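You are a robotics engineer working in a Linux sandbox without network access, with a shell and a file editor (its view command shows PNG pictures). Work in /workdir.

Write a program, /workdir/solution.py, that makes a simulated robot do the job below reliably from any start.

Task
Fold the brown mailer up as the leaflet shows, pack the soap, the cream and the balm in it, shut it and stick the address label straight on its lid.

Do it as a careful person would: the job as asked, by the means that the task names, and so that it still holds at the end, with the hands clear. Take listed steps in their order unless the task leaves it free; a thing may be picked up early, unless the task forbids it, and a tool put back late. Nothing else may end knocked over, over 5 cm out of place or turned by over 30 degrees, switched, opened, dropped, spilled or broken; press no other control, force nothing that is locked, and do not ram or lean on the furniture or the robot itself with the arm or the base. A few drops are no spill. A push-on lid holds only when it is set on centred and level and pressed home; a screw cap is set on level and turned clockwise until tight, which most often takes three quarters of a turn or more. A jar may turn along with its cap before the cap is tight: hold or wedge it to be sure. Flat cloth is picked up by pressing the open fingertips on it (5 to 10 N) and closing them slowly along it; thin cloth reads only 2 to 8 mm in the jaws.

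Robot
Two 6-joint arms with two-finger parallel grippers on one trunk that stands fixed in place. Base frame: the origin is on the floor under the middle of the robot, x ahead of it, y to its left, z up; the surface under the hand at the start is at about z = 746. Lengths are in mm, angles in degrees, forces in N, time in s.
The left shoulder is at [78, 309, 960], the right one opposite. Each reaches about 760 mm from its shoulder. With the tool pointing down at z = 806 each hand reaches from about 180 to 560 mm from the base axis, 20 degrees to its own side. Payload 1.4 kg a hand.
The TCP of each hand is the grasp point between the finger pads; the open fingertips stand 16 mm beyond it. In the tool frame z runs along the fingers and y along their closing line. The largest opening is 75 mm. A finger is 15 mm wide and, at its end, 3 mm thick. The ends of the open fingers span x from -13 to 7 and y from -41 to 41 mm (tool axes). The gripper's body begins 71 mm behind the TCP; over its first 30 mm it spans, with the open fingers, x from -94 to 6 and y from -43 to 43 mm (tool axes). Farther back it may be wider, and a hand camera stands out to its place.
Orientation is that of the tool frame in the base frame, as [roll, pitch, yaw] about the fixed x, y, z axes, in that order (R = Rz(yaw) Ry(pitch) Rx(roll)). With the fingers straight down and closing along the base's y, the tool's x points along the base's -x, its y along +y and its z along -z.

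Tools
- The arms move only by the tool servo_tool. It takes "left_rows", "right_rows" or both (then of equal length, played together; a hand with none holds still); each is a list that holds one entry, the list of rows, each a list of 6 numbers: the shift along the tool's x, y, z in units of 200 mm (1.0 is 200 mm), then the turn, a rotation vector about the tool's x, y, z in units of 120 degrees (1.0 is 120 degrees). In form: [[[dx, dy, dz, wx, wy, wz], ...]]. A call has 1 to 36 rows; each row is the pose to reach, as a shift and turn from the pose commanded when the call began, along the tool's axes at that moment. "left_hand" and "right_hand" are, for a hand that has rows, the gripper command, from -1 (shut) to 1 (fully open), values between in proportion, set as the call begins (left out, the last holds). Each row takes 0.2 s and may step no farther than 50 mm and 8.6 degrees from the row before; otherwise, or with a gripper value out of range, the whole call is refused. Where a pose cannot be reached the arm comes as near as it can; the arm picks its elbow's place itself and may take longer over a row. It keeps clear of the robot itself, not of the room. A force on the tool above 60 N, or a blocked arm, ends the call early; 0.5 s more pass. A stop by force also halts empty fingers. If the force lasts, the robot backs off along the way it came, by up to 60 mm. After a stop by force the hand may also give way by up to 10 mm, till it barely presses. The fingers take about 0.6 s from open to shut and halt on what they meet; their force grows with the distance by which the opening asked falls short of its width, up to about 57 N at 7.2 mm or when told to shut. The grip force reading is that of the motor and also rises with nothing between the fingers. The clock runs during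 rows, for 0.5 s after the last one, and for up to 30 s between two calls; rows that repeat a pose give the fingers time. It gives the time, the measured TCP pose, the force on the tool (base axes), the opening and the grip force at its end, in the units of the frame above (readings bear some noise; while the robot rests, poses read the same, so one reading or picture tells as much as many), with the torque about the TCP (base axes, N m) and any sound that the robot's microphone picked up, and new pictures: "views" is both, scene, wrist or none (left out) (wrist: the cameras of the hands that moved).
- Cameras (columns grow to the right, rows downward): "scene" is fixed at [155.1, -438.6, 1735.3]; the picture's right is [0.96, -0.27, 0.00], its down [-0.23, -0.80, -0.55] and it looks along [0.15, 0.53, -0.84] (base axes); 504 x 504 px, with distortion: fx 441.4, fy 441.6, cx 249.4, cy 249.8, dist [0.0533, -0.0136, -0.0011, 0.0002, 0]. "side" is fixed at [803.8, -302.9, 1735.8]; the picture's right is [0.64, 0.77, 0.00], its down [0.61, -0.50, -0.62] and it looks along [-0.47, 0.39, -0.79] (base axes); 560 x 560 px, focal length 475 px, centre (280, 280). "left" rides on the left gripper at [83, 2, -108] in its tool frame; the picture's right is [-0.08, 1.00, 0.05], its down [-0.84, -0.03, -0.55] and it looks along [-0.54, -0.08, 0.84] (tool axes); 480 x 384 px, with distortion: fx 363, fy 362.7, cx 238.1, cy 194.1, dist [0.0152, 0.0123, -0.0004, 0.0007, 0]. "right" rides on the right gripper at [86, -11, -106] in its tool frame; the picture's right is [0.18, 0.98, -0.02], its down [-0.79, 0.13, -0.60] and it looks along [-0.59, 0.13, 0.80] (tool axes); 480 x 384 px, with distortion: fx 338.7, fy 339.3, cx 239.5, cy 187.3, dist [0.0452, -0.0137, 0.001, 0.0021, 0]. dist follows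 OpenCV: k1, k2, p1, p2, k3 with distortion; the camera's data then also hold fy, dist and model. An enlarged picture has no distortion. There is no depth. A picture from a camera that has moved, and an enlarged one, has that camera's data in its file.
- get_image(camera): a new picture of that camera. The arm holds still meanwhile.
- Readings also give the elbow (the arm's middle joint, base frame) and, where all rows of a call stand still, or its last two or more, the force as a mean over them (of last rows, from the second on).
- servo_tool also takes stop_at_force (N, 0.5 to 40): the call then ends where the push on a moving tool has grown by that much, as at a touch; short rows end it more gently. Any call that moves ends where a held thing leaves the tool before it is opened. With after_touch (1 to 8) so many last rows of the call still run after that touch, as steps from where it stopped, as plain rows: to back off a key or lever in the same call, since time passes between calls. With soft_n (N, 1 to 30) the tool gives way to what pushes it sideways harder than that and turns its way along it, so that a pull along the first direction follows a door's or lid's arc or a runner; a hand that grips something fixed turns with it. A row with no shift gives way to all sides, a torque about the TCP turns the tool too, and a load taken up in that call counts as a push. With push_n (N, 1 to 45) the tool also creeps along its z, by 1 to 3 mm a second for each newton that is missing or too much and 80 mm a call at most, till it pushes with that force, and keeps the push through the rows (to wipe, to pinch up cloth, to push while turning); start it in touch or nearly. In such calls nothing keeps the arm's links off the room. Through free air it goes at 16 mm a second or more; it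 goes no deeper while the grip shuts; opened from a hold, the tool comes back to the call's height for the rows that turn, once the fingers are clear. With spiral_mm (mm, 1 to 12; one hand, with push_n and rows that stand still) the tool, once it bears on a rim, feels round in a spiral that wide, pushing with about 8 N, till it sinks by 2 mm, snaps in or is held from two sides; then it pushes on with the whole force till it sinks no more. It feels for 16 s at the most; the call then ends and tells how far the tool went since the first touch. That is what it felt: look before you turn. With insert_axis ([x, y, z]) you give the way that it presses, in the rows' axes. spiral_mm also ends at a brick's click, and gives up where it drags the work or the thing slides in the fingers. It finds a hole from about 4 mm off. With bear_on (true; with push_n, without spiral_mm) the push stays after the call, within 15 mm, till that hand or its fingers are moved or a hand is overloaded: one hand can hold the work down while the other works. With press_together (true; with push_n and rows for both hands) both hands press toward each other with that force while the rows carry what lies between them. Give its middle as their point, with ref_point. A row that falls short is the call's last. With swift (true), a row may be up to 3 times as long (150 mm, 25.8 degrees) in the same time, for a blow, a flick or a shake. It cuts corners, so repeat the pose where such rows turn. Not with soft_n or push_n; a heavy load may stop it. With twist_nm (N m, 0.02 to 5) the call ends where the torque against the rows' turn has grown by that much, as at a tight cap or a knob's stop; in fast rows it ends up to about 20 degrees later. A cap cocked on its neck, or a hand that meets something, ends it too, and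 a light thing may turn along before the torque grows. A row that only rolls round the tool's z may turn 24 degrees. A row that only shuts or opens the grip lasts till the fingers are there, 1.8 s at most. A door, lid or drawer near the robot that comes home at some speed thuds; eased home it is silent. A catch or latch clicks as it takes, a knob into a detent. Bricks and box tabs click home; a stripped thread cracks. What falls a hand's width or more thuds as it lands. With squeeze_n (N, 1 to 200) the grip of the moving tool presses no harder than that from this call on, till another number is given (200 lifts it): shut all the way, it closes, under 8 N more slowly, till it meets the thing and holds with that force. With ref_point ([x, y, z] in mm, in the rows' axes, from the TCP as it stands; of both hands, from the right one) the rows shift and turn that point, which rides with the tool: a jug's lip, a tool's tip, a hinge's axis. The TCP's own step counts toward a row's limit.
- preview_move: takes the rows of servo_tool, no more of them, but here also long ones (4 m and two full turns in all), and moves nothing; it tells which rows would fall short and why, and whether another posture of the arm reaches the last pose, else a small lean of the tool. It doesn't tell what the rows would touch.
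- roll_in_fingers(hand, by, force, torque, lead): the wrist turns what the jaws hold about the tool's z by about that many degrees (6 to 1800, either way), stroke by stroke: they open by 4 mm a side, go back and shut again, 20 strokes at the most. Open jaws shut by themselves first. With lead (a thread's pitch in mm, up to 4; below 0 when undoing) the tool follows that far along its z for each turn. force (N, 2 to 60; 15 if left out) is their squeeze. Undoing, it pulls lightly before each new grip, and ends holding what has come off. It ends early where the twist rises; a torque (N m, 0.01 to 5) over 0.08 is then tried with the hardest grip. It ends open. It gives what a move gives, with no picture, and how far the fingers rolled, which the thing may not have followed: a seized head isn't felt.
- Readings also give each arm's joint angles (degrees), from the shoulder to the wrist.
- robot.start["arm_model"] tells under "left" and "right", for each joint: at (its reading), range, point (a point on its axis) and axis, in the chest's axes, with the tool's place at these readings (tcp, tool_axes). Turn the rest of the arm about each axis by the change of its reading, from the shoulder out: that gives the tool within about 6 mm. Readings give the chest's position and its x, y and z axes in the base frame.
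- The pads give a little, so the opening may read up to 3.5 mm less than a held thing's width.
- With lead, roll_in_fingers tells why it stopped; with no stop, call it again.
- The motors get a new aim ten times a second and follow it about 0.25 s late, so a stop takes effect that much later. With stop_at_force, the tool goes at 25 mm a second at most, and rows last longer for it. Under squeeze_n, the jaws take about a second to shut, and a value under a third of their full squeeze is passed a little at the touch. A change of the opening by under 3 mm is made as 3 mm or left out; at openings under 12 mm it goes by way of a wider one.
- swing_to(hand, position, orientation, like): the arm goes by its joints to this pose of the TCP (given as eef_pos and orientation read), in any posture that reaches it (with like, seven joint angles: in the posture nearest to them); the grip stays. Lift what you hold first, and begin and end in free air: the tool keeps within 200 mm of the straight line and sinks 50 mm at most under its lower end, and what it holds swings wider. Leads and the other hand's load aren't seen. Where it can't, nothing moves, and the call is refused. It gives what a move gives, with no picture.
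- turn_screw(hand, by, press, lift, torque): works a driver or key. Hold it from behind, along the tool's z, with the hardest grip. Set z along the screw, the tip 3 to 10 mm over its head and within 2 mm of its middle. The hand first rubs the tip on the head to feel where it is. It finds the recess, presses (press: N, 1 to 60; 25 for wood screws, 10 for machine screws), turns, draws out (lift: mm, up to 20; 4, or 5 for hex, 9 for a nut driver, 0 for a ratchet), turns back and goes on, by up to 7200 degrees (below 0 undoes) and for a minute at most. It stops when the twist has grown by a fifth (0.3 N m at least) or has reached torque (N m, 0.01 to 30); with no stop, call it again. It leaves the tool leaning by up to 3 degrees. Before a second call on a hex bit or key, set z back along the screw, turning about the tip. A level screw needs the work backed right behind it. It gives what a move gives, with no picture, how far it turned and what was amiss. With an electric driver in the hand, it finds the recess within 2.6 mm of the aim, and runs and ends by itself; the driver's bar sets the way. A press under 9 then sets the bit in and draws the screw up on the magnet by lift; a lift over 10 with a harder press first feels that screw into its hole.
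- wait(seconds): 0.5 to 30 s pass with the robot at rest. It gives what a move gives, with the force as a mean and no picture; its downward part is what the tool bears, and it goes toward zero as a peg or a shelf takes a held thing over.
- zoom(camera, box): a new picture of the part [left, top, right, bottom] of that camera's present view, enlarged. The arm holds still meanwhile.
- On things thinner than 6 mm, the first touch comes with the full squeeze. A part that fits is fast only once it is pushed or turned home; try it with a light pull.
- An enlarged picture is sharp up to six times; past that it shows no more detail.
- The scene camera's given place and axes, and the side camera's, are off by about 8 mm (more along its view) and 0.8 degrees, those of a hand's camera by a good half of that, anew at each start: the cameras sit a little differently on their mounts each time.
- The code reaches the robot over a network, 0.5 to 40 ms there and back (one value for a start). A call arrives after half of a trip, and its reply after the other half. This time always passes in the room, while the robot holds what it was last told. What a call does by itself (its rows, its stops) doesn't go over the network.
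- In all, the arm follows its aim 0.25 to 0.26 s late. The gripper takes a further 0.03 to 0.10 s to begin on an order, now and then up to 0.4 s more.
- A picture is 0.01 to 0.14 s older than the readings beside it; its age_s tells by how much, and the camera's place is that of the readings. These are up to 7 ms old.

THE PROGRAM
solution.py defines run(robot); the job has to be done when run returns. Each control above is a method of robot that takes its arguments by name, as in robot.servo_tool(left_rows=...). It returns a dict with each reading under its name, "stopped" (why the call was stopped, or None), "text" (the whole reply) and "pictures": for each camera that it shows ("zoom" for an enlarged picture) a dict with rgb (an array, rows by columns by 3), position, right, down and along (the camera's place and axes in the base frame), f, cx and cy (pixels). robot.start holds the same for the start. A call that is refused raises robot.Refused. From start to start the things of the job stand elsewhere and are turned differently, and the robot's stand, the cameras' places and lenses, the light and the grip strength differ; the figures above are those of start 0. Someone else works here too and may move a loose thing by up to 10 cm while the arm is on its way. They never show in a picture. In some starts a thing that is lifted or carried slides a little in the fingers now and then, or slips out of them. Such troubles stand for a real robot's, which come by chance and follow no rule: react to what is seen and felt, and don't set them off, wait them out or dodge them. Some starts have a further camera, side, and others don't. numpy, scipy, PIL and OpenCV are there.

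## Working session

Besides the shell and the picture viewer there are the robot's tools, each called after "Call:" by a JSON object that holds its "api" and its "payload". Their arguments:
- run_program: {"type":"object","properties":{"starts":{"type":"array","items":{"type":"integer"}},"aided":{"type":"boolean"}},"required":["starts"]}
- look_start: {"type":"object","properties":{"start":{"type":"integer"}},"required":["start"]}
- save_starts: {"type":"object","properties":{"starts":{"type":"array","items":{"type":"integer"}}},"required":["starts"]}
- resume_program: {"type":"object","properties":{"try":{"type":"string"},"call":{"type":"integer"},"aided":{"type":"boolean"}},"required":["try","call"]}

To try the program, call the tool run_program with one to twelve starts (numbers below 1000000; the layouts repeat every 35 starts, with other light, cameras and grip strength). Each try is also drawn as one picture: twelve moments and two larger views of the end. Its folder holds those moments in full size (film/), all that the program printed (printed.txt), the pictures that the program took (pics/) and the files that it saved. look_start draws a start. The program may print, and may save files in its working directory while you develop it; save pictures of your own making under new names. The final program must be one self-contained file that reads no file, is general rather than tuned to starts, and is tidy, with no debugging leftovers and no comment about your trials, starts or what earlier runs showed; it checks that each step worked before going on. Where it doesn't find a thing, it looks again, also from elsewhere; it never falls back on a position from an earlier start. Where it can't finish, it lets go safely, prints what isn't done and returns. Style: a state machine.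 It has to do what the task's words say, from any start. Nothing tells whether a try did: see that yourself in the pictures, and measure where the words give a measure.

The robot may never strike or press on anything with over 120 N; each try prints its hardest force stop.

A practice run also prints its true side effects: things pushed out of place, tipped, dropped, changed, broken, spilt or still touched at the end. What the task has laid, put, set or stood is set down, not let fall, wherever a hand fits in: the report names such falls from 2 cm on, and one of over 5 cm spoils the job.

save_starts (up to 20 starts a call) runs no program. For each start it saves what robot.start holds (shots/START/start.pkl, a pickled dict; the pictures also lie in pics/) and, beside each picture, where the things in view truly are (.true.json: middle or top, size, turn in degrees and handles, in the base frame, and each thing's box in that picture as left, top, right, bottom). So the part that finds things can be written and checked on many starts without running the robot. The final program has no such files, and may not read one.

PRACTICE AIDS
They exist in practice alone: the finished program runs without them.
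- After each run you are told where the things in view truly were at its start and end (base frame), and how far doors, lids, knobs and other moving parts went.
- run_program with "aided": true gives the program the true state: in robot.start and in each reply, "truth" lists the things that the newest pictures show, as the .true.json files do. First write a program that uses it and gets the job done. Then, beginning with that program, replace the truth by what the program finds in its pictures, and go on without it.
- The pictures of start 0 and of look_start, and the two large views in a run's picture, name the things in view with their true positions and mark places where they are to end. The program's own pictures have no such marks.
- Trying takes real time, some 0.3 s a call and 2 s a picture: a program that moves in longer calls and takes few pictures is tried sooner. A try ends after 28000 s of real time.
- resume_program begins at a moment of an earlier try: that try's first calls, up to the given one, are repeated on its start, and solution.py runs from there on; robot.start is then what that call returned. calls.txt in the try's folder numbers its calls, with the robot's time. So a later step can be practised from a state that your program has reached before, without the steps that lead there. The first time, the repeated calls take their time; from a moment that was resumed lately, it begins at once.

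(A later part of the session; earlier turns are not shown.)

```bash
cd /workdir && cat src/m_label.py; grep -n "def " src/g_sight.py
```

```text
from k_lid import *  # DEV


# ---------------------------------------------------------------- the label

DROOP = 14.0


def label_opening(tilt):
    """The opening at which one fingertip passes well under the label and the other well over it."""
    return max(28.0, 20.6 / math.sin(math.radians(tilt)))


class Labeller(Closer):

    def at_feeder(self, way, lean, tilt, opening, out, up):
        """Tool pose with the lower fingertip so far beyond and above the label's free end."""
        return fork(self.label.place @ placed(-self.label.half[0], 0, 90), way, opening, tilt, lean, out, up)

    def at_lid(self, way, lean, tilt, out, up, opening=0.0, place=None):
        """Tool pose with the lower fingertip so far before and above the place of the label's far end."""
        place = self.place if place is None else place
        return fork(place @ placed(self.label.half[0], 0, 90, HEIGHT + 2), way, opening, tilt, lean, out, up)

    def plan_label(self):
        """A grip that is within reach at the feeder and over the lid, and the turn of the box that it takes."""
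        grips = [(w, b) for w in (1, -1) for b in range(-50, 51, 10)]
        tilts, turns = np.arange(25, 71, 5), (0, 15, 30, 45)

        def best_tilt(*stages):
            strain = np.max([[self.strain("right", [at(*g, t) for g in grips], self.angles, label_opening(t), PANELS, False)
                              for t in tilts] for at in stages], 0).T
            cost = strain ** 2 + 5 * (strain > 0.9) + 50 * (strain > 1.3) + np.abs(tilts - 60) / 40 + np.maximum(40 - tilts, 0) / 2.5
            return cost.min(1), tilts[cost.argmin(1)]

        take, take_tilts = best_tilt(*(lambda *g, k=k: self.at_feeder(*g, label_opening(g[2]), *k) for k in ((12, -8), (-45, 90))))
        lays = [best_tilt(*(lambda *g, k=k: self.at_lid(*g, *k, 0, self.place @ placed(0, 0, turn))
                            for k in ((75, 90), (97, 18), (124, 20)))) for turn in turns]
        cost = np.array([take + lay + 2.5 * (turn > 0) + turn / 100 for (lay, _), turn in zip(lays, turns)])
        i, j = np.unravel_index(cost.argmin(), cost.shape)
        note("label plan", grips[j], take_tilts[j], lays[i][1][j], turns[i], cost.min())  # TRACE
        if cost.min() > 50:
            raise Failure("the label is out of the right hand's reach")
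        return grips[j], take_tilts[j], lays[i][1][j], turns[i]

    def take_label(self, grip, tilt, lay_tilt):
        """Lift the free end on the lower finger, pinch it and peel the label off."""
        hand, opening = "right", label_opening(tilt)
        low = abs(grip[1]) / 25 - opening * math.sin(math.radians(tilt)) / 2
        # The free end does not give way to a push from above, so the fingertips go down clear of it.
        above, *under = (self.at_feeder(*grip, tilt, opening, *k) for k in ((13, 22), (13, low), (12, low), (-8, low), (-9, 3)))
        self.go(hand, above, opening, under, 40)
        self.rig.grip(hand, 0, 4)
        st(self, "label pinched", hand)  # TRACE
        del self.obstacles["label"]
        tip = vec(-9, 3) + polar(opening / 2, 180 - tilt)
        peeled = [self.at_feeder(*grip, tilt, 0, *(tip + k)) for k in ((-29, 71), (-35, 110))]
        length = 2 * self.label.half[0] + tip[0] + 0.2 * tip[1]
        self.burdens[hand] = Burden([peeled[-1], self.at_feeder(*grip, tilt, 0, *tip)], (grip, lay_tilt, length))
        self.rig.line(hand, peeled, 40)

    def slip_of_label(self, sheet):
        """The move of the right hand, in its own axes, that brings the label it holds to the place sheet."""
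        pose, normal = self.arms["right"].pose, sheet[:3, 2]
        spots = [(corners(Block(sheet, LABEL)), normal + way, 280) for way in (0.5 * EY + EZ, EY + 2 * EZ)]
        for view in self.views("left", spots):
            label = fit_label(view, self.arms["left"].tint, sheet)
            off = label and inv(sheet) @ label.place
            note("held label", label and (off[:3, 3], heading_of(off)))  # TRACE
            if label and np.linalg.norm(off[:3, 3]) < 50:
                slip = placed(*off[:2, 3], heading_of(off))
                slipped = steps_between(np.eye(4), slip, 7, 3) > 1
                return inv(pose) @ sheet @ inv(sheet @ slip) @ pose if slipped else np.eye(4)
        if self.arms["right"].opening < 0.05:
            del self.burdens["right"]
            raise Failure("the label is neither seen nor felt in the fingers")
        return np.eye(4)

    def on_top(self, u, v):
        return self.behind("lid", (LID_AT + DEPTH - u, v), {})

    def stick_label(self):
        """Set the far end on the lid's back edge and lower the rest; the left hand pins it while the right one lets go."""
        arm = self.arms["right"]
        grip, tilt, length = self.burdens["right"].grip
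        slope = 90 - tilt + DROOP * math.cos(math.radians(100 - tilt))
        touch = polar(length, slope) + (1, 0)
        above = self.at_lid(*grip, tilt, *(touch + (0, 40)))
        sheet = self.place @ frame(rot(EY, slope), (LABEL[0], 0, HEIGHT + 42)) @ frame(p=-LABEL * EX)
        self.park("left")
        arm.load = [(*p, 14) for p in apply(inv(above) @ sheet, [(u, v, 0) for u in (-52, 0, 52) for v in (-32, 0, 32)])]
        self.go("right", above)
        arm.load = []
        st(self, "over lid", "right"); note(lab())  # TRACE
        slip = self.slip_of_label(sheet)

        def at(out, up, opening=0.0):
            return self.at_lid(*grip, tilt, out, up, opening) @ slip

        self.park("left")
        self.rig.line("right", [at(*(touch + (0, up))) for up in (40, 8, -6)], 25)
        st(self, "touched", "right"); note(lab())  # TRACE
        self.rig.line("right", [at(length - 9, 34), at(length - 3, 18)], 30)
        st(self, "laid", "right"); note(lab())  # TRACE
        del self.burdens["right"]
        pin, = self.plan("left", [self.on_top(44, 14)], lambda t: 2 * t[:, 2, 2] + t[:, 0, 0] / 2)
        self.go("left", shifted(pin, 20 * EZ), 0, [pin], 40)
        self.rig.press("left", -7 * EZ)
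        self.rig.play({"right": [at(length - 3, 17, opening) for opening in (8, 20, 20)]}, {"right": 20})
        self.rig.line("right", [at(length + out, 14, 20) for out in (10, 28)], 25)
        st(self, "released", "right"); note(lab())  # TRACE
        self.lift_off("left")
        for hand in HANDS:
            self.park(hand)

    def rub_label(self):
        """Press the label on with both left fingertips, from one end to the other."""
        opening = 46
        self.park("right")
        turns = np.array([leaning(h, t, s) for h in range(0, 181, 30) for t in range(0, 36, 7) for s in (0, 160, 180, 200)])
        poses = self.plan("left", [self.on_top(u, 0) for u in np.linspace(48, -48, 8)], opening=opening, turns=turns)
        self.go("left", shifted(poses[0], 25 * EZ), opening)
        for pose in poses:
            heights, forces = (15, 15, 6, 0, 0, 0, 0, 8, 15, 15), (0, 0, 0, 2, 8, 8, 0, 0, 0, 0)
            self.shove("left", [shifted(pose, h * EZ) for h in heights], [-f * EZ for f in forces], 80)
        self.park("left")

    def label_on_lid(self):
        """How far the label lies from the lid's middle, or None if it does not show there."""
        top = self.place @ frame(p=(0, 0, HEIGHT + 2))
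        for view in self.views("right", self.around(Block(top, LABEL), 260)):
            label = fit_label(view, self.arms["right"].tint, top)
            if label:
                off = gap(top, label.place)
                note("label seen", off, lab())  # TRACE
                if np.hypot(*off[:2]) < WIDTH:
                    return np.r_[off[:5], wrap(off[5], 180)]
        return None
13:def corners(block):
17:def coloured(view, tint, name, brightness=0.25):
25:def filled(view, pixels):
31:def patches(mask, link):
39:def white_patches(view, tint, link):
45:def fit_carton(view, tint, name, floor=BOARD):
54:            def carton(x):
67:def fit_board(view, cartons):
75:    def span(yaw, length, width):
88:def label_rim():
94:def fit_label(view, tint, plane):
103:        def measure(x, spread):
120:def fit_leaflet(view, tint, beyond):
140:    def views(self, hand, spots):
150:    def beside(self, side):
156:    def around(self, block, distance):
161:    def spot_cartons(self, view):
174:    def find_cartons(self, names, spots):
188:    def still_lies(self, name):
197:    def lies_inside(self, name):
211:    def find_board(self):
218:    def find_label(self, spots):
229:    def find_leaflet(self, hand):
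242:    def sighting(self, view, hands, doubt):
252:    def overviews(self, points):
255:    def doubts(self):
265:    def check_blank(self):
271:    def seek_mailer(self):
283:    def glance(self, hand, changes):
293:    def look(self, hand, *panels):
```

```bash
cd /workdir && export OMP_NUM_THREADS=1; for d in runs/082* runs/089* runs/093* runs/098*; do grep -h "held label\|label plan\|label off" $d/notes.txt 2>/dev/null | sed 's/^\[[0-9]* [0-9]*s\]//; s/array//; s/\(label off[^]]*\]\).*/\1/; s/\([0-9]\.[0-9]\)[0-9]*/\1/g; s/  */ /g' | tr '\n' ' ' | sed "s/^/${d: -3}/; s/$/\n/" ; done; sed -n 86,119p src/g_sight.py; python3 tools/show.py 098_start225 -c 2 -s 560 -i 513 ; python3 tools/show.py 098_start225 -c 2 -s 600 -n 512 514
```

```text
184 label plan (-1, -10) 50 55 30 3.3  label plan (-1, -10) 50 55 0 0.5  held label (([ 1.9, 1.8, -3.8]), -0.0)  label off [ 2.3 -0. 0.8 0. 0. 0.5] 
185 label plan (1, 10) 60 50 0 0.2  held label None  held label None  label off [1.5 0.9 1.4 0. 0. 1. ] 
192 label plan (-1, 10) 55 55 45 3.2  label plan (-1, 10) 55 55 0 0.2 
193 label plan (1, 20) 55 50 0 0.3  held label None  held label None  label off [2.6 0.7 1.5 0. 0. 0.3] 
194 label plan (-1, -10) 50 60 45 3.3  label plan (-1, -10) 50 60 0 0.4  held label (([ 1.9, -2.9, -1.4]), -0.0)  label off [ 3.3 2. 1.1 0. 0. -0.2] 
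196 label plan (-1, -40) 40 55 15 9.5  label plan (-1, -40) 40 55 15 9.5  label plan (-1, -40) 40 55 15 9.5  label plan (-1, -40) 40 55 15 9.5  label plan (-1, -40) 40 55 15 9.5  label plan (-1, -40) 40 55 15 9.5 
198 label plan (1, -10) 60 55 0 0.1  held label (([ 2.5, -0.8, -2.7]), -0.4)  label off [ 2.9 -0.4 1.5 0. 0. 0. ] 
204 label plan (1, 20) 40 55 0 1.0  held label (([ 7.3, 2.8, -1.6]), 1.4)  label off [ 1.2 -2.4 2.6 0. 0. 0.8] 
206 label plan (-1, 0) 45 50 30 3.5  label plan (-1, 0) 45 50 0 0.7  held label (([ 1.4, -1.5, -2.9]), 0.5)  label off [0.6 1.5 1.4 0. 0. 0.8] 
207 label plan (1, -10) 60 55 0 0.1  held label None  held label None  label plan (1, -10) 60 55 0 0.1  held label (([ 0.9, -1.7, -1.7]), -0.8)  label off [ 0.8 -2.4 0.9 0. 0. -0.2] 
208 label plan (1, 0) 60 55 0 0.5  held label (([ 1. , 1.6, -2.5]), -0.3)  label off [ 5.8 -0.7 0.5 0. 0. 0.1] 
210 label plan (1, 20) 40 55 0 0.7  held label (([-1.5, 1.7, -1.8]), -0.8)  label off [-0.8 0.6 2.1 0. 0. -0.1] 
211 label plan (1, 10) 55 60 0 0.2  held label (([ 7.5, 3. , -4.2]), -0.6)  label off [ 0.1 -2.2 0.4 0. 0. 0.6] 
212 label plan (-1, 0) 45 55 30 3.3  label plan (-1, 0) 45 60 0 0.4  held label (([ 1.1, -1.7, -3.6]), -1.2)  label off [1.8 1.5 1.1 0. 0. 0.1] 
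214 label plan (1, 10) 40 55 0 1.2  held label (([ 0.8, -1.1, -4. ]), -0.3)  label off [ 7.3 -1.6 1.1 0. 0. 0.7] 
215 label plan (1, 20) 60 55 0 0.1  held label (([ 1.5, -0.2, -4.8]), 0.5)  label off [0.8 0.5 1.5 0. 0. 0.8] 
216 label plan (1, 20) 60 55 0 0.2  held label (([ 3.3, 3.2, -4.1]), -1.3)  label off [ 3.8 0.6 2.8 0. 0. -0.4] 
217 label plan (-1, 10) 50 60 30 3.1  label plan (-1, 10) 50 60 0 0.2  held label (([ 9.3, 2.4, -4.8]), 0.8)  label off [-2.3 -1.5 1.2 0. 0. 0.6] 
218 label plan (-1, 0) 45 60 30 3.3  label plan (-1, 0) 45 60 0 0.4  held label (([ 2.7, -0.2, -1. ]), -0.0)  label off [4. 1. 1.7 0. 0. 0.5] 
219 label plan (-1, 0) 50 55 30 3.2  label plan (-1, 0) 50 55 0 0.3  held label (([ 3.7, -1.4, -2.8]), -0.5)  label off [4. 2.1 1.2 0. 0. 0.3] 
220 label plan (1, 10) 60 55 0 0.1  held label (([ 1.7, 2.9, -3.4]), 0.1)  label off [2.8 0.5 2.2 0. 0. 0.2] 
222 label plan (1, 20) 60 55 0 0.1  held label None  held label None  label off [5.6 0.1 1.4 0. 0. 0.2] 
223 label plan (-1, 10) 60 60 30 3.0  label plan (-1, 0) 45 60 0 0.4  held label (([ 2.8, -4. , 0.8]), -0.6)  label off [ 2.6 -0.8 3.4 0. 0. -0.2] 
224 label plan (1, 20) 45 55 0 0.6  held label (([2. , 2. , 0.4]), -0.0)  label off [2.8 0.2 0.9 0. 0. 0.8] 
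225 label plan (1, 20) 50 55 0 0.4  held label (([-20.2, 2.8, -0.9]), 0.3)  label off [19.8 -3.9 0.3 0. 0. -0.3] 
226 label plan (1, 20) 40 60 0 0.6  held label (([ 7.9, 1.3, -3.4]), 0.9)  label off [ 3.1 -0.3 0.8 0. 0. 1. ] 
227 label plan (-1, 20) 55 60 45 3.0  label plan (-1, 20) 55 60 0 0.1  held label (([ 0.7, 0.5, -3.3]), -0.3)  label off [ 0.9 0.6 1.8 0. 0. -0.2] 
228 label plan (1, 20) 60 55 0 0.2  held label (([ 4.1, 2.8, -2.4]), -0.6)  label off [2.8 0.4 2.1 0. 0. 0.7] 
229 label plan (-1, -10) 50 60 30 3.1  label plan (-1, -10) 50 60 0 0.3  held label (([ 4. , 3.6, -5.7]), -0.5)  label off [3.2 5.6 2. 0. 0. 0.6] 
231 label plan (1, 0) 30 55 0 5.6  held label (([ 8.7, 0.6, -1.5]), -0.0)  label off [-2.6 -0.3 -0.2 0. 0. 1.1] 


def label_rim():
    """Points along the label's edges and their outward normals, in the label's frame."""
    parts = [(LABEL * (n + k * np.cross(EZ, n)), n) for n in (EX, -EX, EY, -EY) for k in np.linspace(-0.85, 0.85, 18)]
    return map(np.array, zip(*parts))


def fit_label(view, tint, plane):
    """The label's place, if it shows lying about in this plane."""
    points, normals = label_rim()
    for hull in white_patches(view, tint, 3):
        middle, size, yaw = cv2.minAreaRect(view.on_plane(hull, inv(plane) @ view.pose, 0)[:, :2].astype(np.float32))
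        if np.abs(np.sort(size) - 2 * LABEL[1::-1] - 4).max() > 20:
            continue
        place = plane @ placed(*middle, wrap(yaw + 90 * (size[1] > size[0]), 180))

        def measure(x, spread):
            px, outside = (view.project(apply(place @ placed(*x), p), view.pose) for p in (points, points + normals))
            across = unit(outside - px)
            offsets, values, free = profiles(view, px, across, np.ceil(2.5 * spread + 3))
            white = np.exp(values[..., 0] - tint[0]) - 2 * values[..., 2]
            fall = -ndimage.gaussian_filter1d(white, 1.5, axis=1, order=1) * ndimage.minimum_filter1d(free, 9, axis=1)
            offset, strength = peaks(offsets, fall / 0.06, spread)
            found = px + offset[:, None] * across
            return (lambda y: ((view.project(apply(place @ placed(*y), points), view.pose) - found) * across).sum(1),
                    np.clip(strength - 0.4, 0, 1))

        x, _, misfit, weight = refine(np.zeros(4), (20, 20, 15, 2), measure, (10, 7, 5, 3, 2, 1.5))
        if ((np.abs(misfit) < 2) & (weight > 0)).mean() > 0.65:
            return Block(place @ placed(*x), LABEL)
    return None


/workdir/runs/098_start225 1
/workdir/runs/098_start225 1
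```

View /workdir/view/a.png

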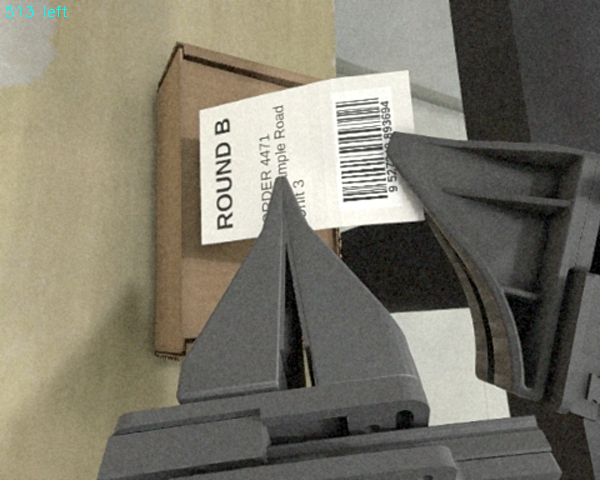

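```bash
cd /workdir && export OMP_NUM_THREADS=1; cat tools/logs.py | head -40; sed -n 36,44p src/g_sight.py; sed -n 136,160p src/g_sight.py; sed -n 216,228p src/g_sight.py; sed -n 240,320p src/g_sight.py; grep -n "def picture" -A22 src/c_rig.py; grep -n "def peer" -A14 src/*.py
```

```text
import pickle,glob,numpy as np
def load(run):
    d=glob.glob(f'/workdir/runs/{run}')[0]; L=pickle.load(open(d+'/log.pkl','rb')); raw=None
    for e in L:
        for p in (e['reply'].get('pictures') or {}).values():
            if isinstance(p['rgb'],tuple):
                if raw is None: raw=np.memmap(d+'/rgb.bin',np.uint8,'r')
                o,s=p['rgb']; p['rgb']=raw[o:o+int(np.prod(s))].reshape(s)
    return L
            for i in np.argsort(-sizes)[:3] if sizes[i] > 60]


def white_patches(view, tint, link):
    """Outlines of white patches, the brightest first."""
    for brightness in (0.6, 0.42, 0.25, 0.1):
        yield from patches(cv2.morphologyEx(coloured(view, tint, "paper", brightness), cv2.MORPH_OPEN, np.ones((3, 3))), link)



class Looker(Mover):
    """Finds things with the hands' cameras, from one viewpoint after another."""

    def views(self, hand, spots):
        """Pictures of each (points, way toward the camera, distance) that the hand can look at."""
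        for points, way, distance in spots:
            try:
                view = self.peer(hand, self.lookout(hand, points, vec(*way), distance))
            except Failure as trouble:
                note("no view:", trouble)  # TRACE
                continue
            yield view

    def beside(self, side):
        """Spots that cover the table on one side of the mailer."""
        x, y = self.place[:2, 3]
        return [(CORNERS * (110, 110, 0) + ((x + 420) / 2 + dx, 0.6 * y + SIGN[side] * dy, 20), (-0.15 - dx / 400, 0, 1), 440)
                for dx, dy in ((0, 390), (90, 330), (-80, 470), (80, 500), (-80, 300), (0, 560), (150, 420), (0, 220))]

    def around(self, block, distance):
        """Spots for a close look at a thing, and for wider ones in case it has been moved."""
        return [(corners(block) + (dx, dy, 0), (-0.15, -dy / 300, 1), k * distance)
                for dx, dy, k in ((0, 0, 1), (0, 0, 1.6), (50, 60, 1.6), (-50, -60, 1.6))]

        check(self, "order board", self.obstacles["board"])  # TRACE

    def find_label(self, spots):
        for view in self.views("right", spots):
            label = fit_label(view, self.arms["right"].tint, frame(p=FEEDER_HEIGHT * EZ))
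            if label:
                self.label = self.obstacles["label"] = label
                self.obstacles["feeder"] = Block(label.place @ frame(p=(28, 0, -40)), vec(58, 60, 37))
                self.obstacles["right"] = Block(placed(400, label.place[1, 3] - 430, 0), vec(400, 300, 85))
                check(self, "address label", label)  # TRACE
                return
        raise Failure("the label cannot be found")

        raise Failure("the leaflet cannot be found")

    def sighting(self, view, hands, doubt):
        """The view's edges, apart from where these arms are in the picture."""
        for arm in (self.arms[hand] for hand in hands):
            centres, radii, _ = body_spheres(arm, arm.pose, arm.opening)
            radii = radii + 3 + 20 * (radii > 35)
            for px, radius, depth in zip(view.project(centres, view.pose), radii, apply(inv(view.pose), centres)[:, 2]):
                if depth > radius:
                    cv2.circle(view.free, (int(px[0]), int(px[1])), int(radius * view.f[0] / depth), 0, -1)
        return Sighting(view, doubt)

    def overviews(self, points):
        return [self.sighting(self.rig.close_up(camera, points), HANDS, 1.0) for camera in self.trusted]

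    def doubts(self):
        """How far (degrees) each fold may be from what is expected."""
        doubts = {n: 40 if self.shaken or abs(a - self.seen_angles[n]) > 8 else 3.5 for n, a in self.angles.items()}
        for side in self.walls:
            doubts.update({n: 1.5 for n in PANELS if n.startswith(side) and "wing" not in n}, front=1, back=1)
        if self.angles["lid"] > 70:
            doubts.update({"left wing": 1, "right wing": 1})
        doubts["bottom"] *= self.angles["bottom"] > 1 or self.seen_angles["bottom"] > 1
        return doubts

    def check_blank(self):
        """The blank must have lain still while it served as the cameras' measure."""
        seen = Estimate(self.place, self.angles, dict.fromkeys(PANELS, 0), self.overviews(apply(self.place, 1.1 * cut_edges({})[0])))
        if seen.fit().share() < 0.55 or steps_between(self.place, seen.place, 3, 1.5) > 1:
            raise Failure("the blank has been moved")

    def seek_mailer(self):
        """Search widely for a mailer that is not where it was thought to be."""
        for hand in HANDS:
            if hand not in self.holds:
                self.park(hand)
        count = steps_between(self.seen_place, self.place, 70, 25)
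        guesses = [blend(self.seen_place, self.place, (i + 0.5) / count) for i in range(count)]
        sightings = self.overviews(guesses[count // 2][:3, 3] + 420 * CORNERS * (1, 1, 0))
        self.place = max((Estimate(guess, self.angles, self.doubts(), sightings).seek_place(132, 4, 36, 3)
                          for guess in guesses), key=Estimate.merit).place
        note("sought", self.place[:2, 3], heading_of(self.place))  # TRACE

    def glance(self, hand, changes):
        """Measure these folds while the hands stay where they are."""
        angles = self.shape(changes)
        doubts = {n: 15 if n in changes else float(n != "bottom") for n in PANELS}
        sightings = [self.sighting(self.rig.picture(hand), [other(hand)], 2.0)]
        begin_look(self); DEV["first"] -= 1  # TRACE
        seen = Estimate(self.place, angles, doubts, sightings + self.overviews(apply(self.place, 1.15 * cut_edges(angles)[0]))).fit()
        end_look(self, hand, tuple(changes), seen); note("glance", seen.vague().any(), tr("lid", "tuck flap"))  # TRACE
        return seen if seen.share() > 0.5 else None

    def look(self, hand, *panels):
        """Measure the mailer's place and folds. This hand looks from more sides until it is sure of these panels."""
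        sightings, best = [], None
        begin_look(self)  # TRACE
        for x, y in ((-0.5, 0.7), (-0.9, 0.1), (0.2, 0.7), (-0.2, -0.2)):
            rims = [apply(self.panel(n), np.pad(PANELS[n].outline, ((0, 0), (0, 1)))) for n in ("bottom", "front", *panels)]
            spot = np.vstack(rims), self.place[:3, :3] @ (x, SIGN[hand] * y, 1), 330
            sightings += [self.sighting(view, [other(hand)], 2.0) for view in self.views(hand, [spot])]
            overviews = self.overviews(apply(self.place, 1.15 * np.vstack([cut_edges(a)[0] for a in (self.angles, self.seen_angles)])))
            fits = []
            for angles in (self.angles, self.seen_angles):
                fits.append(Estimate(self.place, angles, self.doubts(), sightings + overviews).fit())
                if fits[0].sound or max(abs(self.angles[n] - self.seen_angles[n]) for n in PANELS) < 12:
                    break
            best = max(fits, key=Estimate.merit)
            if best.share() < 0.55:
                note("lost", best.share())  # TRACE
                sightings, best = [], None
                self.seek_mailer()
            elif sightings and not best.vague()[np.isin(NAMES, panels)].any():
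                break
        end_look(self, hand, panels, best)  # TRACE
        if best is None:
            raise Failure("the mailer cannot be made out")
        if self.grasp is not None:
            self.grasp = inv(best.place) @ self.place @ self.grasp
        self.place = self.seen_place = best.place
        self.angles, self.seen_angles, self.shaken = best.angles, best.angles, False
339:    def picture(self, camera):
340-        picture = self.call("get_image", camera=camera)["pictures"][camera]
341-        if camera in HANDS:
342-            return self.arms[camera].view(picture)
343-        view = View(picture)
344-        view.pose = self.fixed[camera].pose
345-        return view
346-
347-    def close_up(self, camera, points):
348-        """An enlarged picture from a fixed camera that takes in these points."""
349-        whole = self.fixed[camera]
350-        px = whole.project(points, whole.pose)
351-        size = np.array(whole.rgb.shape[1::-1])
352-        half = np.clip(0.5 * np.ptp(px, axis=0).max() + 6, size.min() / 12, size.min() / 2)
353-        middle = np.clip(0.5 * (px.min(0) + px.max(0)), half, size - half)
354-        box = [int(round(v)) for v in np.r_[middle - half, middle + half]]
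355-        view = View(self.call("zoom", camera=camera, box=box)["pictures"]["zoom"])
356-        view.pose = whole.pose
357-        return view
src/e_survey.py:103:    def peer(self, hand, pose):
src/e_survey.py-104-        """The hand camera's picture from this pose, once the arm has come to rest."""
src/e_survey.py-105-        self.go(hand, pose, 0, [pose])
src/e_survey.py-106-        return self.rig.picture(hand)
src/e_survey.py-107-
src/e_survey.py-108-    def rest_pose(self, hand):
src/e_survey.py-109-        return self.arms[hand].true_pose(vec(-35, -8, 112, 68, 90, 0), 0.0)
src/e_survey.py-110-
src/e_survey.py-111-    def park(self, hand):
src/e_survey.py-112-        self.go(hand, self.rest_pose(hand), 0)
src/e_survey.py-113-
src/e_survey.py-114-    def make_way(self, hand):
src/e_survey.py-115-        """The other hand draws back, unless it holds the mailer."""
src/e_survey.py-116-        mate = other(hand)
src/e_survey.py-117-        if mate not in self.holds and steps_between(self.arms[mate].goal, self.rest_pose(mate), 20, 10) > 1:
```

```bash
cd /workdir && export OMP_NUM_THREADS=1; grep -n "def view" -A14 src/c_rig.py; python3 - <<'EOF'
import sys; sys.path.insert(0,'tools')
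from ed import *
between('g_sight','def fit_label(','def fit_leaflet','''def trace_label(view, tint, place):
    """Fit the label's edges from this first guess. Gives its place, and the share of each edge that shows there."""
    points, normals = label_rim()

    def measure(x, spread):
        px, outside = (view.project(apply(place @ placed(*x), p), view.pose) for p in (points, points + normals))
        across = unit(outside - px)
        offsets, values, free = profiles(view, px, across, np.ceil(2.5 * spread + 3))
        white = np.exp(values[..., 0] - tint[0]) - 2 * values[..., 2]
        fall = -ndimage.gaussian_filter1d(white, 1.5, axis=1, order=1) * ndimage.minimum_filter1d(free, 9, axis=1)
        offset, strength = peaks(offsets, fall / 0.06, spread)
        found = px + offset[:, None] * across
        return (lambda y: ((view.project(apply(place @ placed(*y), points), view.pose) - found) * across).sum(1),
                np.clip(strength - 0.4, 0, 1))

    x, _, misfit, weight = refine(np.zeros(4), (20, 20, 15, 2), measure, (10, 7, 5, 3, 2, 1.5))
    return place @ placed(*x), ((np.abs(misfit) < 2) & (weight > 0)).reshape(4, -1).mean(1)


def fit_label(view, tint, plane, guesses=()):
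    """The label's place, if it shows lying about in this plane."""
    guesses = list(guesses)
    for hull in white_patches(view, tint, 3):
        middle, size, yaw = cv2.minAreaRect(view.on_plane(hull, inv(plane) @ view.pose, 0)[:, :2].astype(np.float32))
        if np.abs(np.sort(size) - 2 * LABEL[1::-1] - 4).max() < 20:
            guesses.append(plane @ placed(*middle, wrap(yaw + 90 * (size[1] > size[0]), 180)))
    fits = [trace_label(view, tint, guess) for guess in guesses]
    DEV["label fits"] = fits  # TRACE
    fits = [(place, shares.mean()) for place, shares in fits if shares.mean() > 0.65]
    return Block(max(fits, key=lambda fit: fit[1])[0], LABEL) if fits else None


''')
EOF
cat > tools/labfit.py <<'EOF'
import sys,glob,re; sys.path.insert(0,'/workdir/tools')
from ctx import ctx
from logs import load
for d in sorted(sum((glob.glob('/workdir/runs/%s*'%p) for p in sys.argv[2:]),[])):
    try: T=open(d+'/notes.txt').read()
    except: continue
    m=re.findall(r'\[(\d+) \d+s\] == CHECKPOINT stick',T)
    if not m: continue
    name=d.split('/')[-1]; g,job=ctx(name+'/ck_%s.pkl'%m[-1],'Job'); globals().update(g); L={e['n']:e for e in load(name)}; out=[]
    for n,kind in re.findall(r'\[(\d+) \d+s\] (held label|found address|label seen)',T):
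        if kind[0] not in sys.argv[1]: continue
        e=L[int(n)]; hand='left' if kind[0]=='h' else 'right'; arm=job.arms[hand]
        arm.q,arm.slack,arm.opening=e['q'][hand]
        v=arm.view(e['reply']['pictures'][hand]); v.pose=e['pose'][hand]@e['eye'][hand]
        if kind[0]=='h':
            tilt=job.burdens['right'].grip[1]; slope = 90 - tilt + DROOP * math.cos(math.radians(100 - tilt))
            plane=e['place'] @ frame(rot(EY, slope), (LABEL[0], 0, HEIGHT + 42)) @ frame(p=-LABEL * EX); G=[plane@placed(k,0,0) for k in (0,14)]
        elif kind[0]=='f': plane=frame(p=FEEDER_HEIGHT*EZ); G=[]
        else: plane=e['place']@frame(p=(0,0,HEIGHT+2)); G=[plane]
        r=fit_label(v,arm.tint,plane,G)
        F=sorted({(tuple((inv(plane)@p)[:3,3].round().astype(int).tolist()),''.join('%x'%round(15*k) for k in s)) for p,s in DEV['label fits']})
        out.append(kind[0]+' '+(str((inv(plane)@r.place)[:3,3]) if r else 'None')+' '+' '.join('%s%s'%(str(a[::2]).replace(' ',''),b) for a,b in F))
    print(name[-3:],' | '.join(out))
EOF
python3 tools/labfit.py h 089 093 098 2>&1 | cut -c1-200
```

```text
168:    def view(self, picture):
169-        """The hand camera's picture, with its true pose and with the fingers masked."""
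170-        view = View(picture)
171-        view.pose = self.pose @ self.eye()
172-        for s in (1, -1):
173-            for rim in ([(7, 16), (-7, 16), (7, -12), (-34, -12)], [(7, -12), (-34, -12), (7, -66), (-96, -50)]):
174-                corners = [(x, s * (self.opening / 2 + k * np.interp(z - 13 * (z < -20), FINGER_Z, FINGER_HALF)), z)
175-                           for x, z in rim for k in (0, 1)] + [(7, s * (self.opening / 2 + 23.3), -53)] * (rim[0][1] < 0)
176-                hull = cv2.convexHull(np.round(view.project(np.array(corners), self.eye())).astype(np.int32))
177-                cv2.fillConvexPoly(view.free, hull, 0)
178-        body = [(x, y, z) for x in (7, -96) for y in (-62, 62) for z in (-60, -80)]
179-        cv2.fillConvexPoly(view.free, cv2.convexHull(view.project(np.array(body), self.eye()).astype(np.int32)), 0)
180-        view.free = cv2.erode(view.free, np.ones((7, 7) if self.outline else (31, 31)))
181-        return view
182-
198 h [ 2.5 -0.8 -2.7] (2,-3)fbbc
204 h [ 7.3  2.8 -1.6] (7,-2)f7f8
206 h [ 1.4 -1.5 -2.9] (1,-3)f7fe (16,0)f5ee
207 h None (17,0)220d (17,0)220e | h None (17,0)240d | h [ 0.9 -1.7 -1.7] (1,-2)facc
208 h [ 1.   1.6 -2.5] (1,-3)fabb
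Traceback (most recent call last):
  File "/workdir/tools/labfit.py", line 16, in <module>
    tilt=job.burdens['right'].grip[1]; slope = 90 - tilt + DROOP * math.cos(math.radians(100 - tilt))
         ~~~~~~~~~~~^^^^^^^^^
KeyError: 'right'
```

```bash
cd /workdir && export OMP_NUM_THREADS=1; sed -i "s/tilt=job.burdens\['right'\].grip\[1\];/tilt=int(re.findall(r'label plan \\\\(.*?\\\\) \\\\d+ (\\\\d+)',T)[-1]);/" tools/labfit.py; python3 tools/labfit.py h 093 098 2>&1 | cut -c1-200;  python3 tools/labfit.py fl 089 093 098 2>&1 | sed 's/\[[^]]*\]//g; s/  */ /g' | cut -c1-200
```

```text
208 h [ 1.   1.6 -2.5] (1,-3)fabb
210 h [-1.5  1.7 -1.8] (-1,-2)f8cb (12,2)06ad
211 h [ 7.5  3.  -4.2] (8,-4)fac7 (8,-4)fac8
212 h [ 1.1 -1.7 -3.6] (1,-4)babc (15,1)0a8d
214 h [ 0.8 -1.1 -4. ] (1,-4)f89c (9,0)049e
215 h [ 1.5 -0.2 -4.8] (2,-5)f9c8 (15,1)08cc
216 h [ 3.3  3.2 -4.1] (3,-4)f8ab
217 h [ 9.2  2.4 -4.6] (9,-5)f9fa
218 h [ 2.7 -0.2 -1. ] (3,-1)89fc (48,0)5007
219 h [12.2 -0.8 -0.7] (4,-3)cbac (12,-1)cd9f
220 h [ 1.7  2.9 -3.4] (2,-3)faca (16,-1)0acc
222 h [ 2.7  2.8 -2.4] (3,-2)f6bd (3,-2)f6cd | h [ 2.5  2.9 -2.1] (2,-2)f6bd (3,-2)f6bd
223 h [ 2.8 -4.   0.8] (3,1)faac
224 h [2.  2.  0.4] (2,0)f89b
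225 h [-20.2   2.8  -0.9] (-20,-1)ca89 (-2,-3)f1ac (15,-2)2a8d
226 h [ 7.9  1.2 -3.4] (8,-3)f9c8 (289,0)2222
227 h [ 0.7  0.5 -3.3] (1,-3)8bfc (15,0)09dd
228 h [ 4.1  2.8 -2.4] (4,-2)f9ba
229 h [ 4.   3.6 -5.7] (4,-6)f97c
231 h [ 8.7  0.6 -1.5] (9,-1)f99a
198 f (494,-1)ffff | f (495,-2)ffe9 | l (2,1)f3ff | l (3,1)f3ff
204 f (394,0)ffff | f (396,-1)ffcf | l (0,2)8fff | l (1,3)9fff
206 f (392,0)ffbf | f (393,-1)ffbf | f (393,-1)ffbf (506,0)010c | l (1,1)fffc | l (1,1)fffc
207 f (268,0)0702 (492,-1)ffff | f (494,-1)ff9e (606,0)010b | f (494,-2)ffe8 | l (-1,1)fff8 (215,0)0920 | l (1,1)fff8 (196,0)2040 (198,0)2140 (221,0)0940
208 f (490,1)ffff (611,0)1980 | f (491,0)ffce | l (1,0)fffc | l (6,0)fffc
210 f (351,2)0f9f | f (352,1)ff9f (483,0)0810 | l (-1,2)fff9 | l (-1,2)fff9
211 f (349,-1)ff9f | f (349,-1)ff8f | l (0,2)fff9 | l (1,0)5fff
212 f (337,-1)cfff | f (339,-1)ff8f | f (339,-1)ffe9 | l (1,2)fff8 | l (2,1)fff9
214 f (403,1)af8f | f (403,1)ff8e | l (5,1)f5ff | l (7,1)f6ff
215 f (462,0)f9cf | f (463,-1)ffce | l (-1,2)fffc (143,0)2171 | l (1,2)fffc
216 f (480,3)fadf | f (482,1)ffce | l (1,2)fffc | l (4,3)fffc
217 f (414,0)f69f | f (414,-1)ff8f | f (415,0)ffea | l (-4,1)fff9 | l (-3,1)fffa
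218 f (335,-1)ffff | f (335,-2)ffbd (458,0)0111 | f (334,0)ffcf | l (3,2)fffc | l (4,2)fffc
219 f (368,0)ffcf (567,0)2035 | f (370,0)ffce (508,0)0404 | f (370,0)ffbe | l (3,1)fffc | l (5,1)fffc
220 f (479,3)ffff | f (480,0)ffcf | l (0,2)fffc | l (3,2)fffc
222 f (501,3)ffff | f (501,1)ffbe | l (3,2)dffa (172,0)1480 | l (6,1)eff9 (183,0)0660
223 f (406,3)ff9f | f (406,1)ffcf | f (406,0)ffcf | l (2,3)fffc | l (2,3)fffc
224 f (373,1)ff9f | f (374,1)ffcf | l (2,1)fffb | l (3,1)fffb
225 f (459,2)ffff | f (460,1)ffbe | l (-153,0)d080 (0,2)c4dd (19,2)caff | l (-123,0)04b0 (3,-2)8fda (20,0)fffc
226 f (395,-1)f48f | f (396,-2)ffaf | l (2,1)fffb | l (3,1)fffb
227 f (386,-1)dfff | f (386,-2)ff8f | f (387,-1)fff9 | l (0,1)fff8 | l (1,2)fff8
228 f (385,0)ffff (535,0)9036 | f (388,-1)ffcf (501,0)010b (531,0)1202 | l (0,1)fffd | l (3,2)fffd
229 f (310,1)ffff | f (310,1)ff8f | f (311,0)ffe9 | l (0,2)fff9 | l (6,2)fffa (224,0)0f20
231 f (311,0)ff8f | f (312,0)ff8f | l (-3,0)fff8 | l (-3,0)fff8
```

```bash
cd /workdir && grep -n "^class View" -A32 src/*.py | cut -d- -f3- ; grep -n "^def profiles" -A38 src/*.py | cut -d- -f3-; sed -n 1,24p src/g_sight.py
```

```text
src/b_card.py:131:class View:
    """A picture with its camera."""

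    def __init__(self, picture):
        self.rgb = np.asarray(picture["rgb"], np.uint8)
        axes = np.c_[picture["right"], picture["down"], picture["along"]]
        self.pose = frame(Rotation.from_matrix(axes).as_matrix(), picture["position"])
        self.f = vec(picture["f"], picture.get("fy", picture["f"]))
        self.centre = vec(picture["cx"], picture["cy"]) - 0.5
        self.dist = np.array(picture.get("dist", np.zeros(5)), float)
        log = np.log(self.rgb.astype(np.float32) + 6)
        self.layers = np.dstack([np.log(self.rgb.astype(np.float32) @ np.float32([0.3, 0.59, 0.11]) + 6),
                                 log[..., 0] - log[..., 1], log[..., 1] - log[..., 2]])
        self.free = np.ones(self.rgb.shape[:2], np.float32)

    def distort(self, xy):
        k1, k2, p1, p2, k3 = self.dist
        x, y = xy[..., 0], xy[..., 1]
        r2 = np.minimum(x * x + y * y, 1.5)
        s = 1 + r2 * (k1 + r2 * (k2 + r2 * k3))
        return np.stack([x * s + 2 * p1 * x * y + p2 * (r2 + 2 * x * x),
                         y * s + p1 * (r2 + 2 * y * y) + 2 * p2 * x * y], -1)

    def project(self, pts, pose):
        c = apply(inv(pose), pts)
        xy = np.clip(c[..., :2] / np.maximum(c[..., 2:], 1e-3), -4, 4)
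        return self.distort(xy) * self.f + self.centre

    def rays(self, px, pose):
        seen = (np.asarray(px, float) - self.centre) / self.f
        xy = seen.copy()
        for _ in range(5):
            xy += seen - self.distort(xy)
src/b_card.py:216:def profiles(view, px, across, reach):
    """The picture's layers along short lines through px, and whether each line is unobstructed."""
    offsets = np.arange(-reach, reach + 0.1, 0.5)
    line = px[:, None] + offsets[None, :, None] * across[:, None]
    along = across[:, None, ::-1] * vec(1, -1)
    values = sum(sample(view.layers, line + k * along) for k in (-1.5, 0, 1.5)) / 3
    return offsets, values, sample(view.free, line) > 0.99


def peaks(offsets, score, spread):
    """Sub-pixel place and height of the best peak in each row, nearer ones preferred."""
    top = (score >= np.roll(score, 1, 1)) & (score > np.roll(score, -1, 1))
    i = np.argmax(np.where(top, np.minimum(score, 2.5) * np.exp(-0.5 * (offsets / spread) ** 2), 0), 1)
    i = np.clip(i, 1, len(offsets) - 2)
    a, b, c = (score[np.arange(len(i)), i + k] for k in (-1, 0, 1))
    shift = np.clip(0.5 * (a - c) / np.minimum(a - 2 * b + c, -1e-9), -1, 1)
    return offsets[i] + 0.5 * shift, np.where(top[np.arange(len(i)), i] & (np.minimum(a, c) > 0), b, 0)


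def match_edges(view, pose, angles, spread, only=None):
    """Look for the mailer's cut edges near where they should show.

    Returns the edge points used, how far off their panel's middle plane each is taken,
    the search directions, the found pixels and a weight for each.
    """
    places, normals, faces = cut_edges(angles)
    sight = unit(pose[:3, 3] - places)
    side = np.sign((faces * sight).sum(1))
    px = view.project(places, pose)
    along = view.project(places + np.cross(faces, normals), pose) - px
    across = unit(along[:, ::-1] * vec(1, -1) + 1e-9)
    across *= np.sign(((view.project(places + normals, pose) - px) * across).sum(1))[:, None]
    width = np.abs(((view.project(places + THICK * faces, pose) - px) * across).sum(1))
    dark = ((normals * sight).sum(1) > 0) & (width > 0.5)
    lift = np.where(dark, 0, side * MID)
    px = view.project(places + lift[:, None] * faces, pose)
    use = (sample(view.free, px) > 0.99) & in_sight(angles, places, EDGE_OWNER, pose[:3, 3])
    use &= ~crowded(angles, places + 2.6 * normals)
    if only is not None:
from f_moves import *  # DEV


# ---------------------------------------------------------------- finding things
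# Colours are taken relative to the blank's brown, which cancels each camera's cast.

BOARD, CARTON_HEIGHT, FEEDER_HEIGHT = 6.0, 18.5, 75.0
CARTONS = {"cream": vec(97, 30), "balm": vec(70, 22), "soap": vec(82, 48)}
LABEL = vec(57, 38, 0)
CORNERS = np.array([(x, y, z) for x in (1, -1) for y in (1, -1) for z in (1, -1)], float)


def corners(block):
    return apply(block.place, CORNERS * block.half)


def coloured(view, tint, name, brightness=0.25):
    """The pixels that have this thing's colour."""
    light, red, yellow = np.moveaxis(cv2.GaussianBlur(view.layers, (0, 0), 0.7) - tint, -1, 0)
    mask = {"soap": (red < -0.35) & (yellow > -0.18), "cream": (yellow < -0.42) & (red < -0.22), "balm": red > 0.13,
            "paper": (light > brightness) & (yellow < -0.1) & (np.abs(red + 0.16) < 0.1)}[name]
    return (mask & (view.free > 0.99)).astype(np.uint8)
```

```bash
cd /workdir && export OMP_NUM_THREADS=1; grep -n "profiles(" src/*.py | cut -c1-140; python3 - <<'EOF'
import sys; sys.path.insert(0,'tools')
from ed import *
between('g_sight','def trace_label(','def fit_leaflet','''def trace_label(view, tint, place):
    """Fit the label's edges from this first guess. Gives its place, and the share of each edge that shows there."""
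    points, normals = label_rim()
    light, _, yellow = np.moveaxis(view.layers - tint, -1, 0)
    # Closing the picture over 4 mm wipes out the print, and the floor on it all edges between darker things.
    span = 2 * int(2 * view.f[0] / np.linalg.norm((place - view.pose)[:3, 3]) + 1) + 1
    white = cv2.morphologyEx(np.maximum(np.exp(light) - 2 * yellow, 1.6), cv2.MORPH_CLOSE, np.ones((span, span)))

    def measure(x, spread):
        px, outside = (view.project(apply(place @ placed(*x), p), view.pose) for p in (points, points + normals))
        across = unit(outside - px)
        offsets, values, free = profiles(white, view.free, px, across, np.ceil(2.5 * spread + 3))
        fall = -ndimage.gaussian_filter1d(values, 1.5, axis=1, order=1) * ndimage.minimum_filter1d(free, 9, axis=1)
        offset, strength = peaks(offsets, fall / 0.06, spread)
        found = px + offset[:, None] * across
        return (lambda y: ((view.project(apply(place @ placed(*y), points), view.pose) - found) * across).sum(1),
                np.clip(strength - 0.4, 0, 1))

    x, _, misfit, weight = refine(np.zeros(4), (20, 20, 15, 2), measure, (10, 7, 5, 3, 2, 1.5))
    return place @ placed(*x), ((np.abs(misfit) < 2) & (weight > 0)).reshape(4, -1).mean(1)


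def fit_label(view, tint, plane, guesses=()):
    """The label's place, if it shows lying about in this plane."""
    guesses = list(guesses)
    for hull in white_patches(view, tint, 3):
        middle, size, yaw = cv2.minAreaRect(view.on_plane(hull, inv(plane) @ view.pose, 0)[:, :2].astype(np.float32))
        if np.abs(np.sort(size) - 2 * LABEL[1::-1] - 4).max() < 20:
            guesses.append(plane @ placed(*middle, wrap(yaw + 90 * (size[1] > size[0]), 180)))
    fits = [trace_label(view, tint, guess) for guess in guesses]
    DEV["label fits"] = fits  # TRACE
    fits = [(place, shares.mean()) for place, shares in fits if shares.mean() > 0.62]
    return Block(max(fits, key=lambda fit: fit[1])[0], LABEL) if fits else None


''')
sub('b_card','''def profiles(view, px, across, reach):
    """The picture's layers along''','''def profiles(layers, free, px, across, reach):
    """A picture's layers along''')
sub('b_card','''    values = sum(sample(view.layers, line + k * along) for k in (-1.5, 0, 1.5)) / 3
    return offsets, values, sample(view.free, line) > 0.99''','''    values = sum(sample(layers, line + k * along) for k in (-1.5, 0, 1.5)) / 3
    return offsets, values, sample(free, line) > 0.99''')
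sub('b_card','= profiles(view, ','= profiles(view.layers, view.free, ',0)
EOF
grep -n "profiles(" src/*.py | cut -c1-140; python3 tools/labfit.py h 089 093 098 2>&1 | cut -c1-200;  python3 tools/labfit.py fl 089 093 098 2>&1 | sed 's/\[[^]]*\]//g; s/  */ /g' | cut -c1-200
```

```text
src/b_card.py:216:def profiles(view, px, across, reach):
src/b_card.py:261:    offsets, values, free = profiles(view, px, across, np.ceil(2.5 * spread + margin))
src/g_sight.py:101:        offsets, values, free = profiles(view, px, across, np.ceil(2.5 * spread + 3))
src/b_card.py:216:def profiles(layers, free, px, across, reach):
src/b_card.py:261:    offsets, values, free = profiles(view.layers, view.free, px, across, np.ceil(2.5 * spread + margin))
src/g_sight.py:105:        offsets, values, free = profiles(white, view.free, px, across, np.ceil(2.5 * spread + 3))
198 h [ 2.1 -0.9 -2.7] (2,-3)f8bc (11,-1)09ac
204 h [ 8.4  1.8 -3.4] (8,-3)f7fa
206 h [ 0.5 -1.1 -1.6] (1,-2)f0ef
207 h None (0,0)0000 (14,0)0000 | h None (0,0)0000 (14,0)0000 | h [ 1.1 -2.5 -3.1] (1,-3)f8df (1,-3)f8ef
208 h [ 2.2  0.5 -3.3] (2,-3)c9ba (11,-2)03a9
210 h [-0.2  0.7 -3.5] (0,-4)f8cc (0,-3)f7cc
211 h [ 7.9  2.2 -5.2] (8,-5)f8ca
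212 h None (1,0)0383 (18,0)0252
214 h [ 0.  -1.5 -4.4] (0,-5)f09d (0,-4)f09d
215 h [ 2.4 -1.1 -5.9] (2,-6)f7b9 (10,0)0ccc
216 h [ 1.9  2.6 -4.3] (2,-5)f0ac (2,-4)f0bc
217 h [ 8.7  2.  -4.8] (9,-5)f0ff (9,-5)f1ff (9,-5)f2ff
218 h [ 3.6 -1.1 -2.8] (4,-3)88fd (4,-3)88fe (53,0)0104
219 h [ 3.8 -1.8 -3.4] (4,-3)caae
220 h [ 2.5  2.1 -4.6] (3,-5)f8cb (11,-2)07cb
222 h [ 2.8  2.1 -3. ] (3,-3)f3bc (13,-2)0bbc | h [ 3.4  1.8 -3.6] (3,-4)f4bd (13,-2)0aac
223 h [ 3.3 -5.7 -1.7] (3,-2)f9ad
224 h [ 4.  -0.5 -3.6] (4,-4)f79c (4,-4)f79c
225 h None (-1,-4)f09c (11,-4)029d
226 h [ 8.3  0.8 -4.1] (8,-4)f8ca (8,-4)f8cb (294,0)2002
227 h None (1,-4)09fc
228 h [ 4.7  2.  -3.8] (5,-4)f7bc
229 h None (5,-3)069c (5,-3)069c
231 h [ 9.5 -0.7 -3.2] (9,-3)f7ae (10,-3)f7ae
198 f (495,-3)fffe | f (495,-3)ffe8 | l (3,-1)f2ff | l (4,-1)f3ff
204 f (395,-4)ffff | f (396,-3)ffcf | l (2,0)9fff | l (3,0)9fef
206 f (392,-2)ffbf | f (393,-1)ffad | f (393,-2)ffad (506,0)0108 | l (1,0)fffc | l (1,0)fffc
207 f (265,0)0101 (493,-3)ffff | f (494,-2)ff9e (612,0)0000 | f (494,-3)ffe8 | l (0,-1)fff8 (194,0)2020 | l (1,-1)fff8 (191,0)9010 (193,0)a010 (221,0)0760
208 f (491,-1)ffff (601,0)0350 | f (491,-1)ffce | l (2,-1)fffc | l (6,-1)fffb
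210 f (352,0)0f9f | f (352,0)ff9f (475,0)0200 | l (0,1)fff9 | l (0,1)fff9
211 f (349,-3)ff8f | f (349,-2)ff8d | l (0,1)fff9 | l (1,-1)5fff
212 f (337,-3)dfff | f (339,-2)ff8f | f (339,-1)ffe9 | l (1,-1)fef8 | l (3,-1)fff9
214 f (403,0)af8d | f (404,0)fe8d | l (6,-1)f5fe | l (8,0)f6ff
215 f (462,-1)f9cf | f (463,-1)ffce | l (-1,0)fffc (136,0)0000 | l (1,0)fffc
216 f (481,0)fadf | f (483,0)ffce | l (2,0)fffd | l (4,0)fffc
217 f (414,-1)f6af | f (414,-1)ff8f | f (415,0)ffea | l (-4,0)fff9 | l (-2,0)fffa
218 f (336,-3)ffff | f (335,-3)ffac (451,0)0100 | f (335,-2)ffcf | l (4,-1)fffc | l (4,-2)fffc
219 f (368,-3)ffce (569,0)2000 | f (371,-2)ffbd (505,0)0000 | f (370,-1)ffad | l (3,-1)fffc | l (5,-1)fffc
220 f (480,1)ffff | f (480,-1)ffce | l (1,-1)fffc | l (4,-1)fffc
222 f (502,-1)ffff | f (502,-1)ffbd | l (3,0)dffa (173,0)0020 | l (6,-1)eff9 (176,0)0020
223 f (407,-2)ff9f | f (407,-1)ffcf | f (407,-2)ffcf | l (3,0)fffc | l (3,0)fffc
224 f (373,-4)ff8f | f (374,-1)ffcf | l (3,-3)fffb | l (3,-2)fffb
225 f (460,0)ffff | f (461,0)ffbd | l (-142,0)0000 (19,0)caff | l (-121,0)0300 (20,-1)fffc
226 f (395,-2)f48f | f (396,-2)ffaf | l (2,0)fefb | l (3,0)fffb
227 f (386,-4)dfff | f (387,-3)ff8f | f (387,-1)fff9 | l (0,-2)fff8 | l (1,-1)fff8
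228 f (386,-2)ffff (530,0)6002 | f (388,-2)ffcf (496,0)0108 (511,0)2020 | l (1,-1)fffe | l (3,0)fffd
229 f (311,0)ffff | f (310,0)ff8f | f (311,0)ffd9 | l (0,0)fff9 | l (6,0)fffa (227,0)0f00 (227,0)0f00
231 f (311,-1)ff8f | f (312,-1)ff7f | l (-4,-1)fff8 | l (-3,-1)fff8
```

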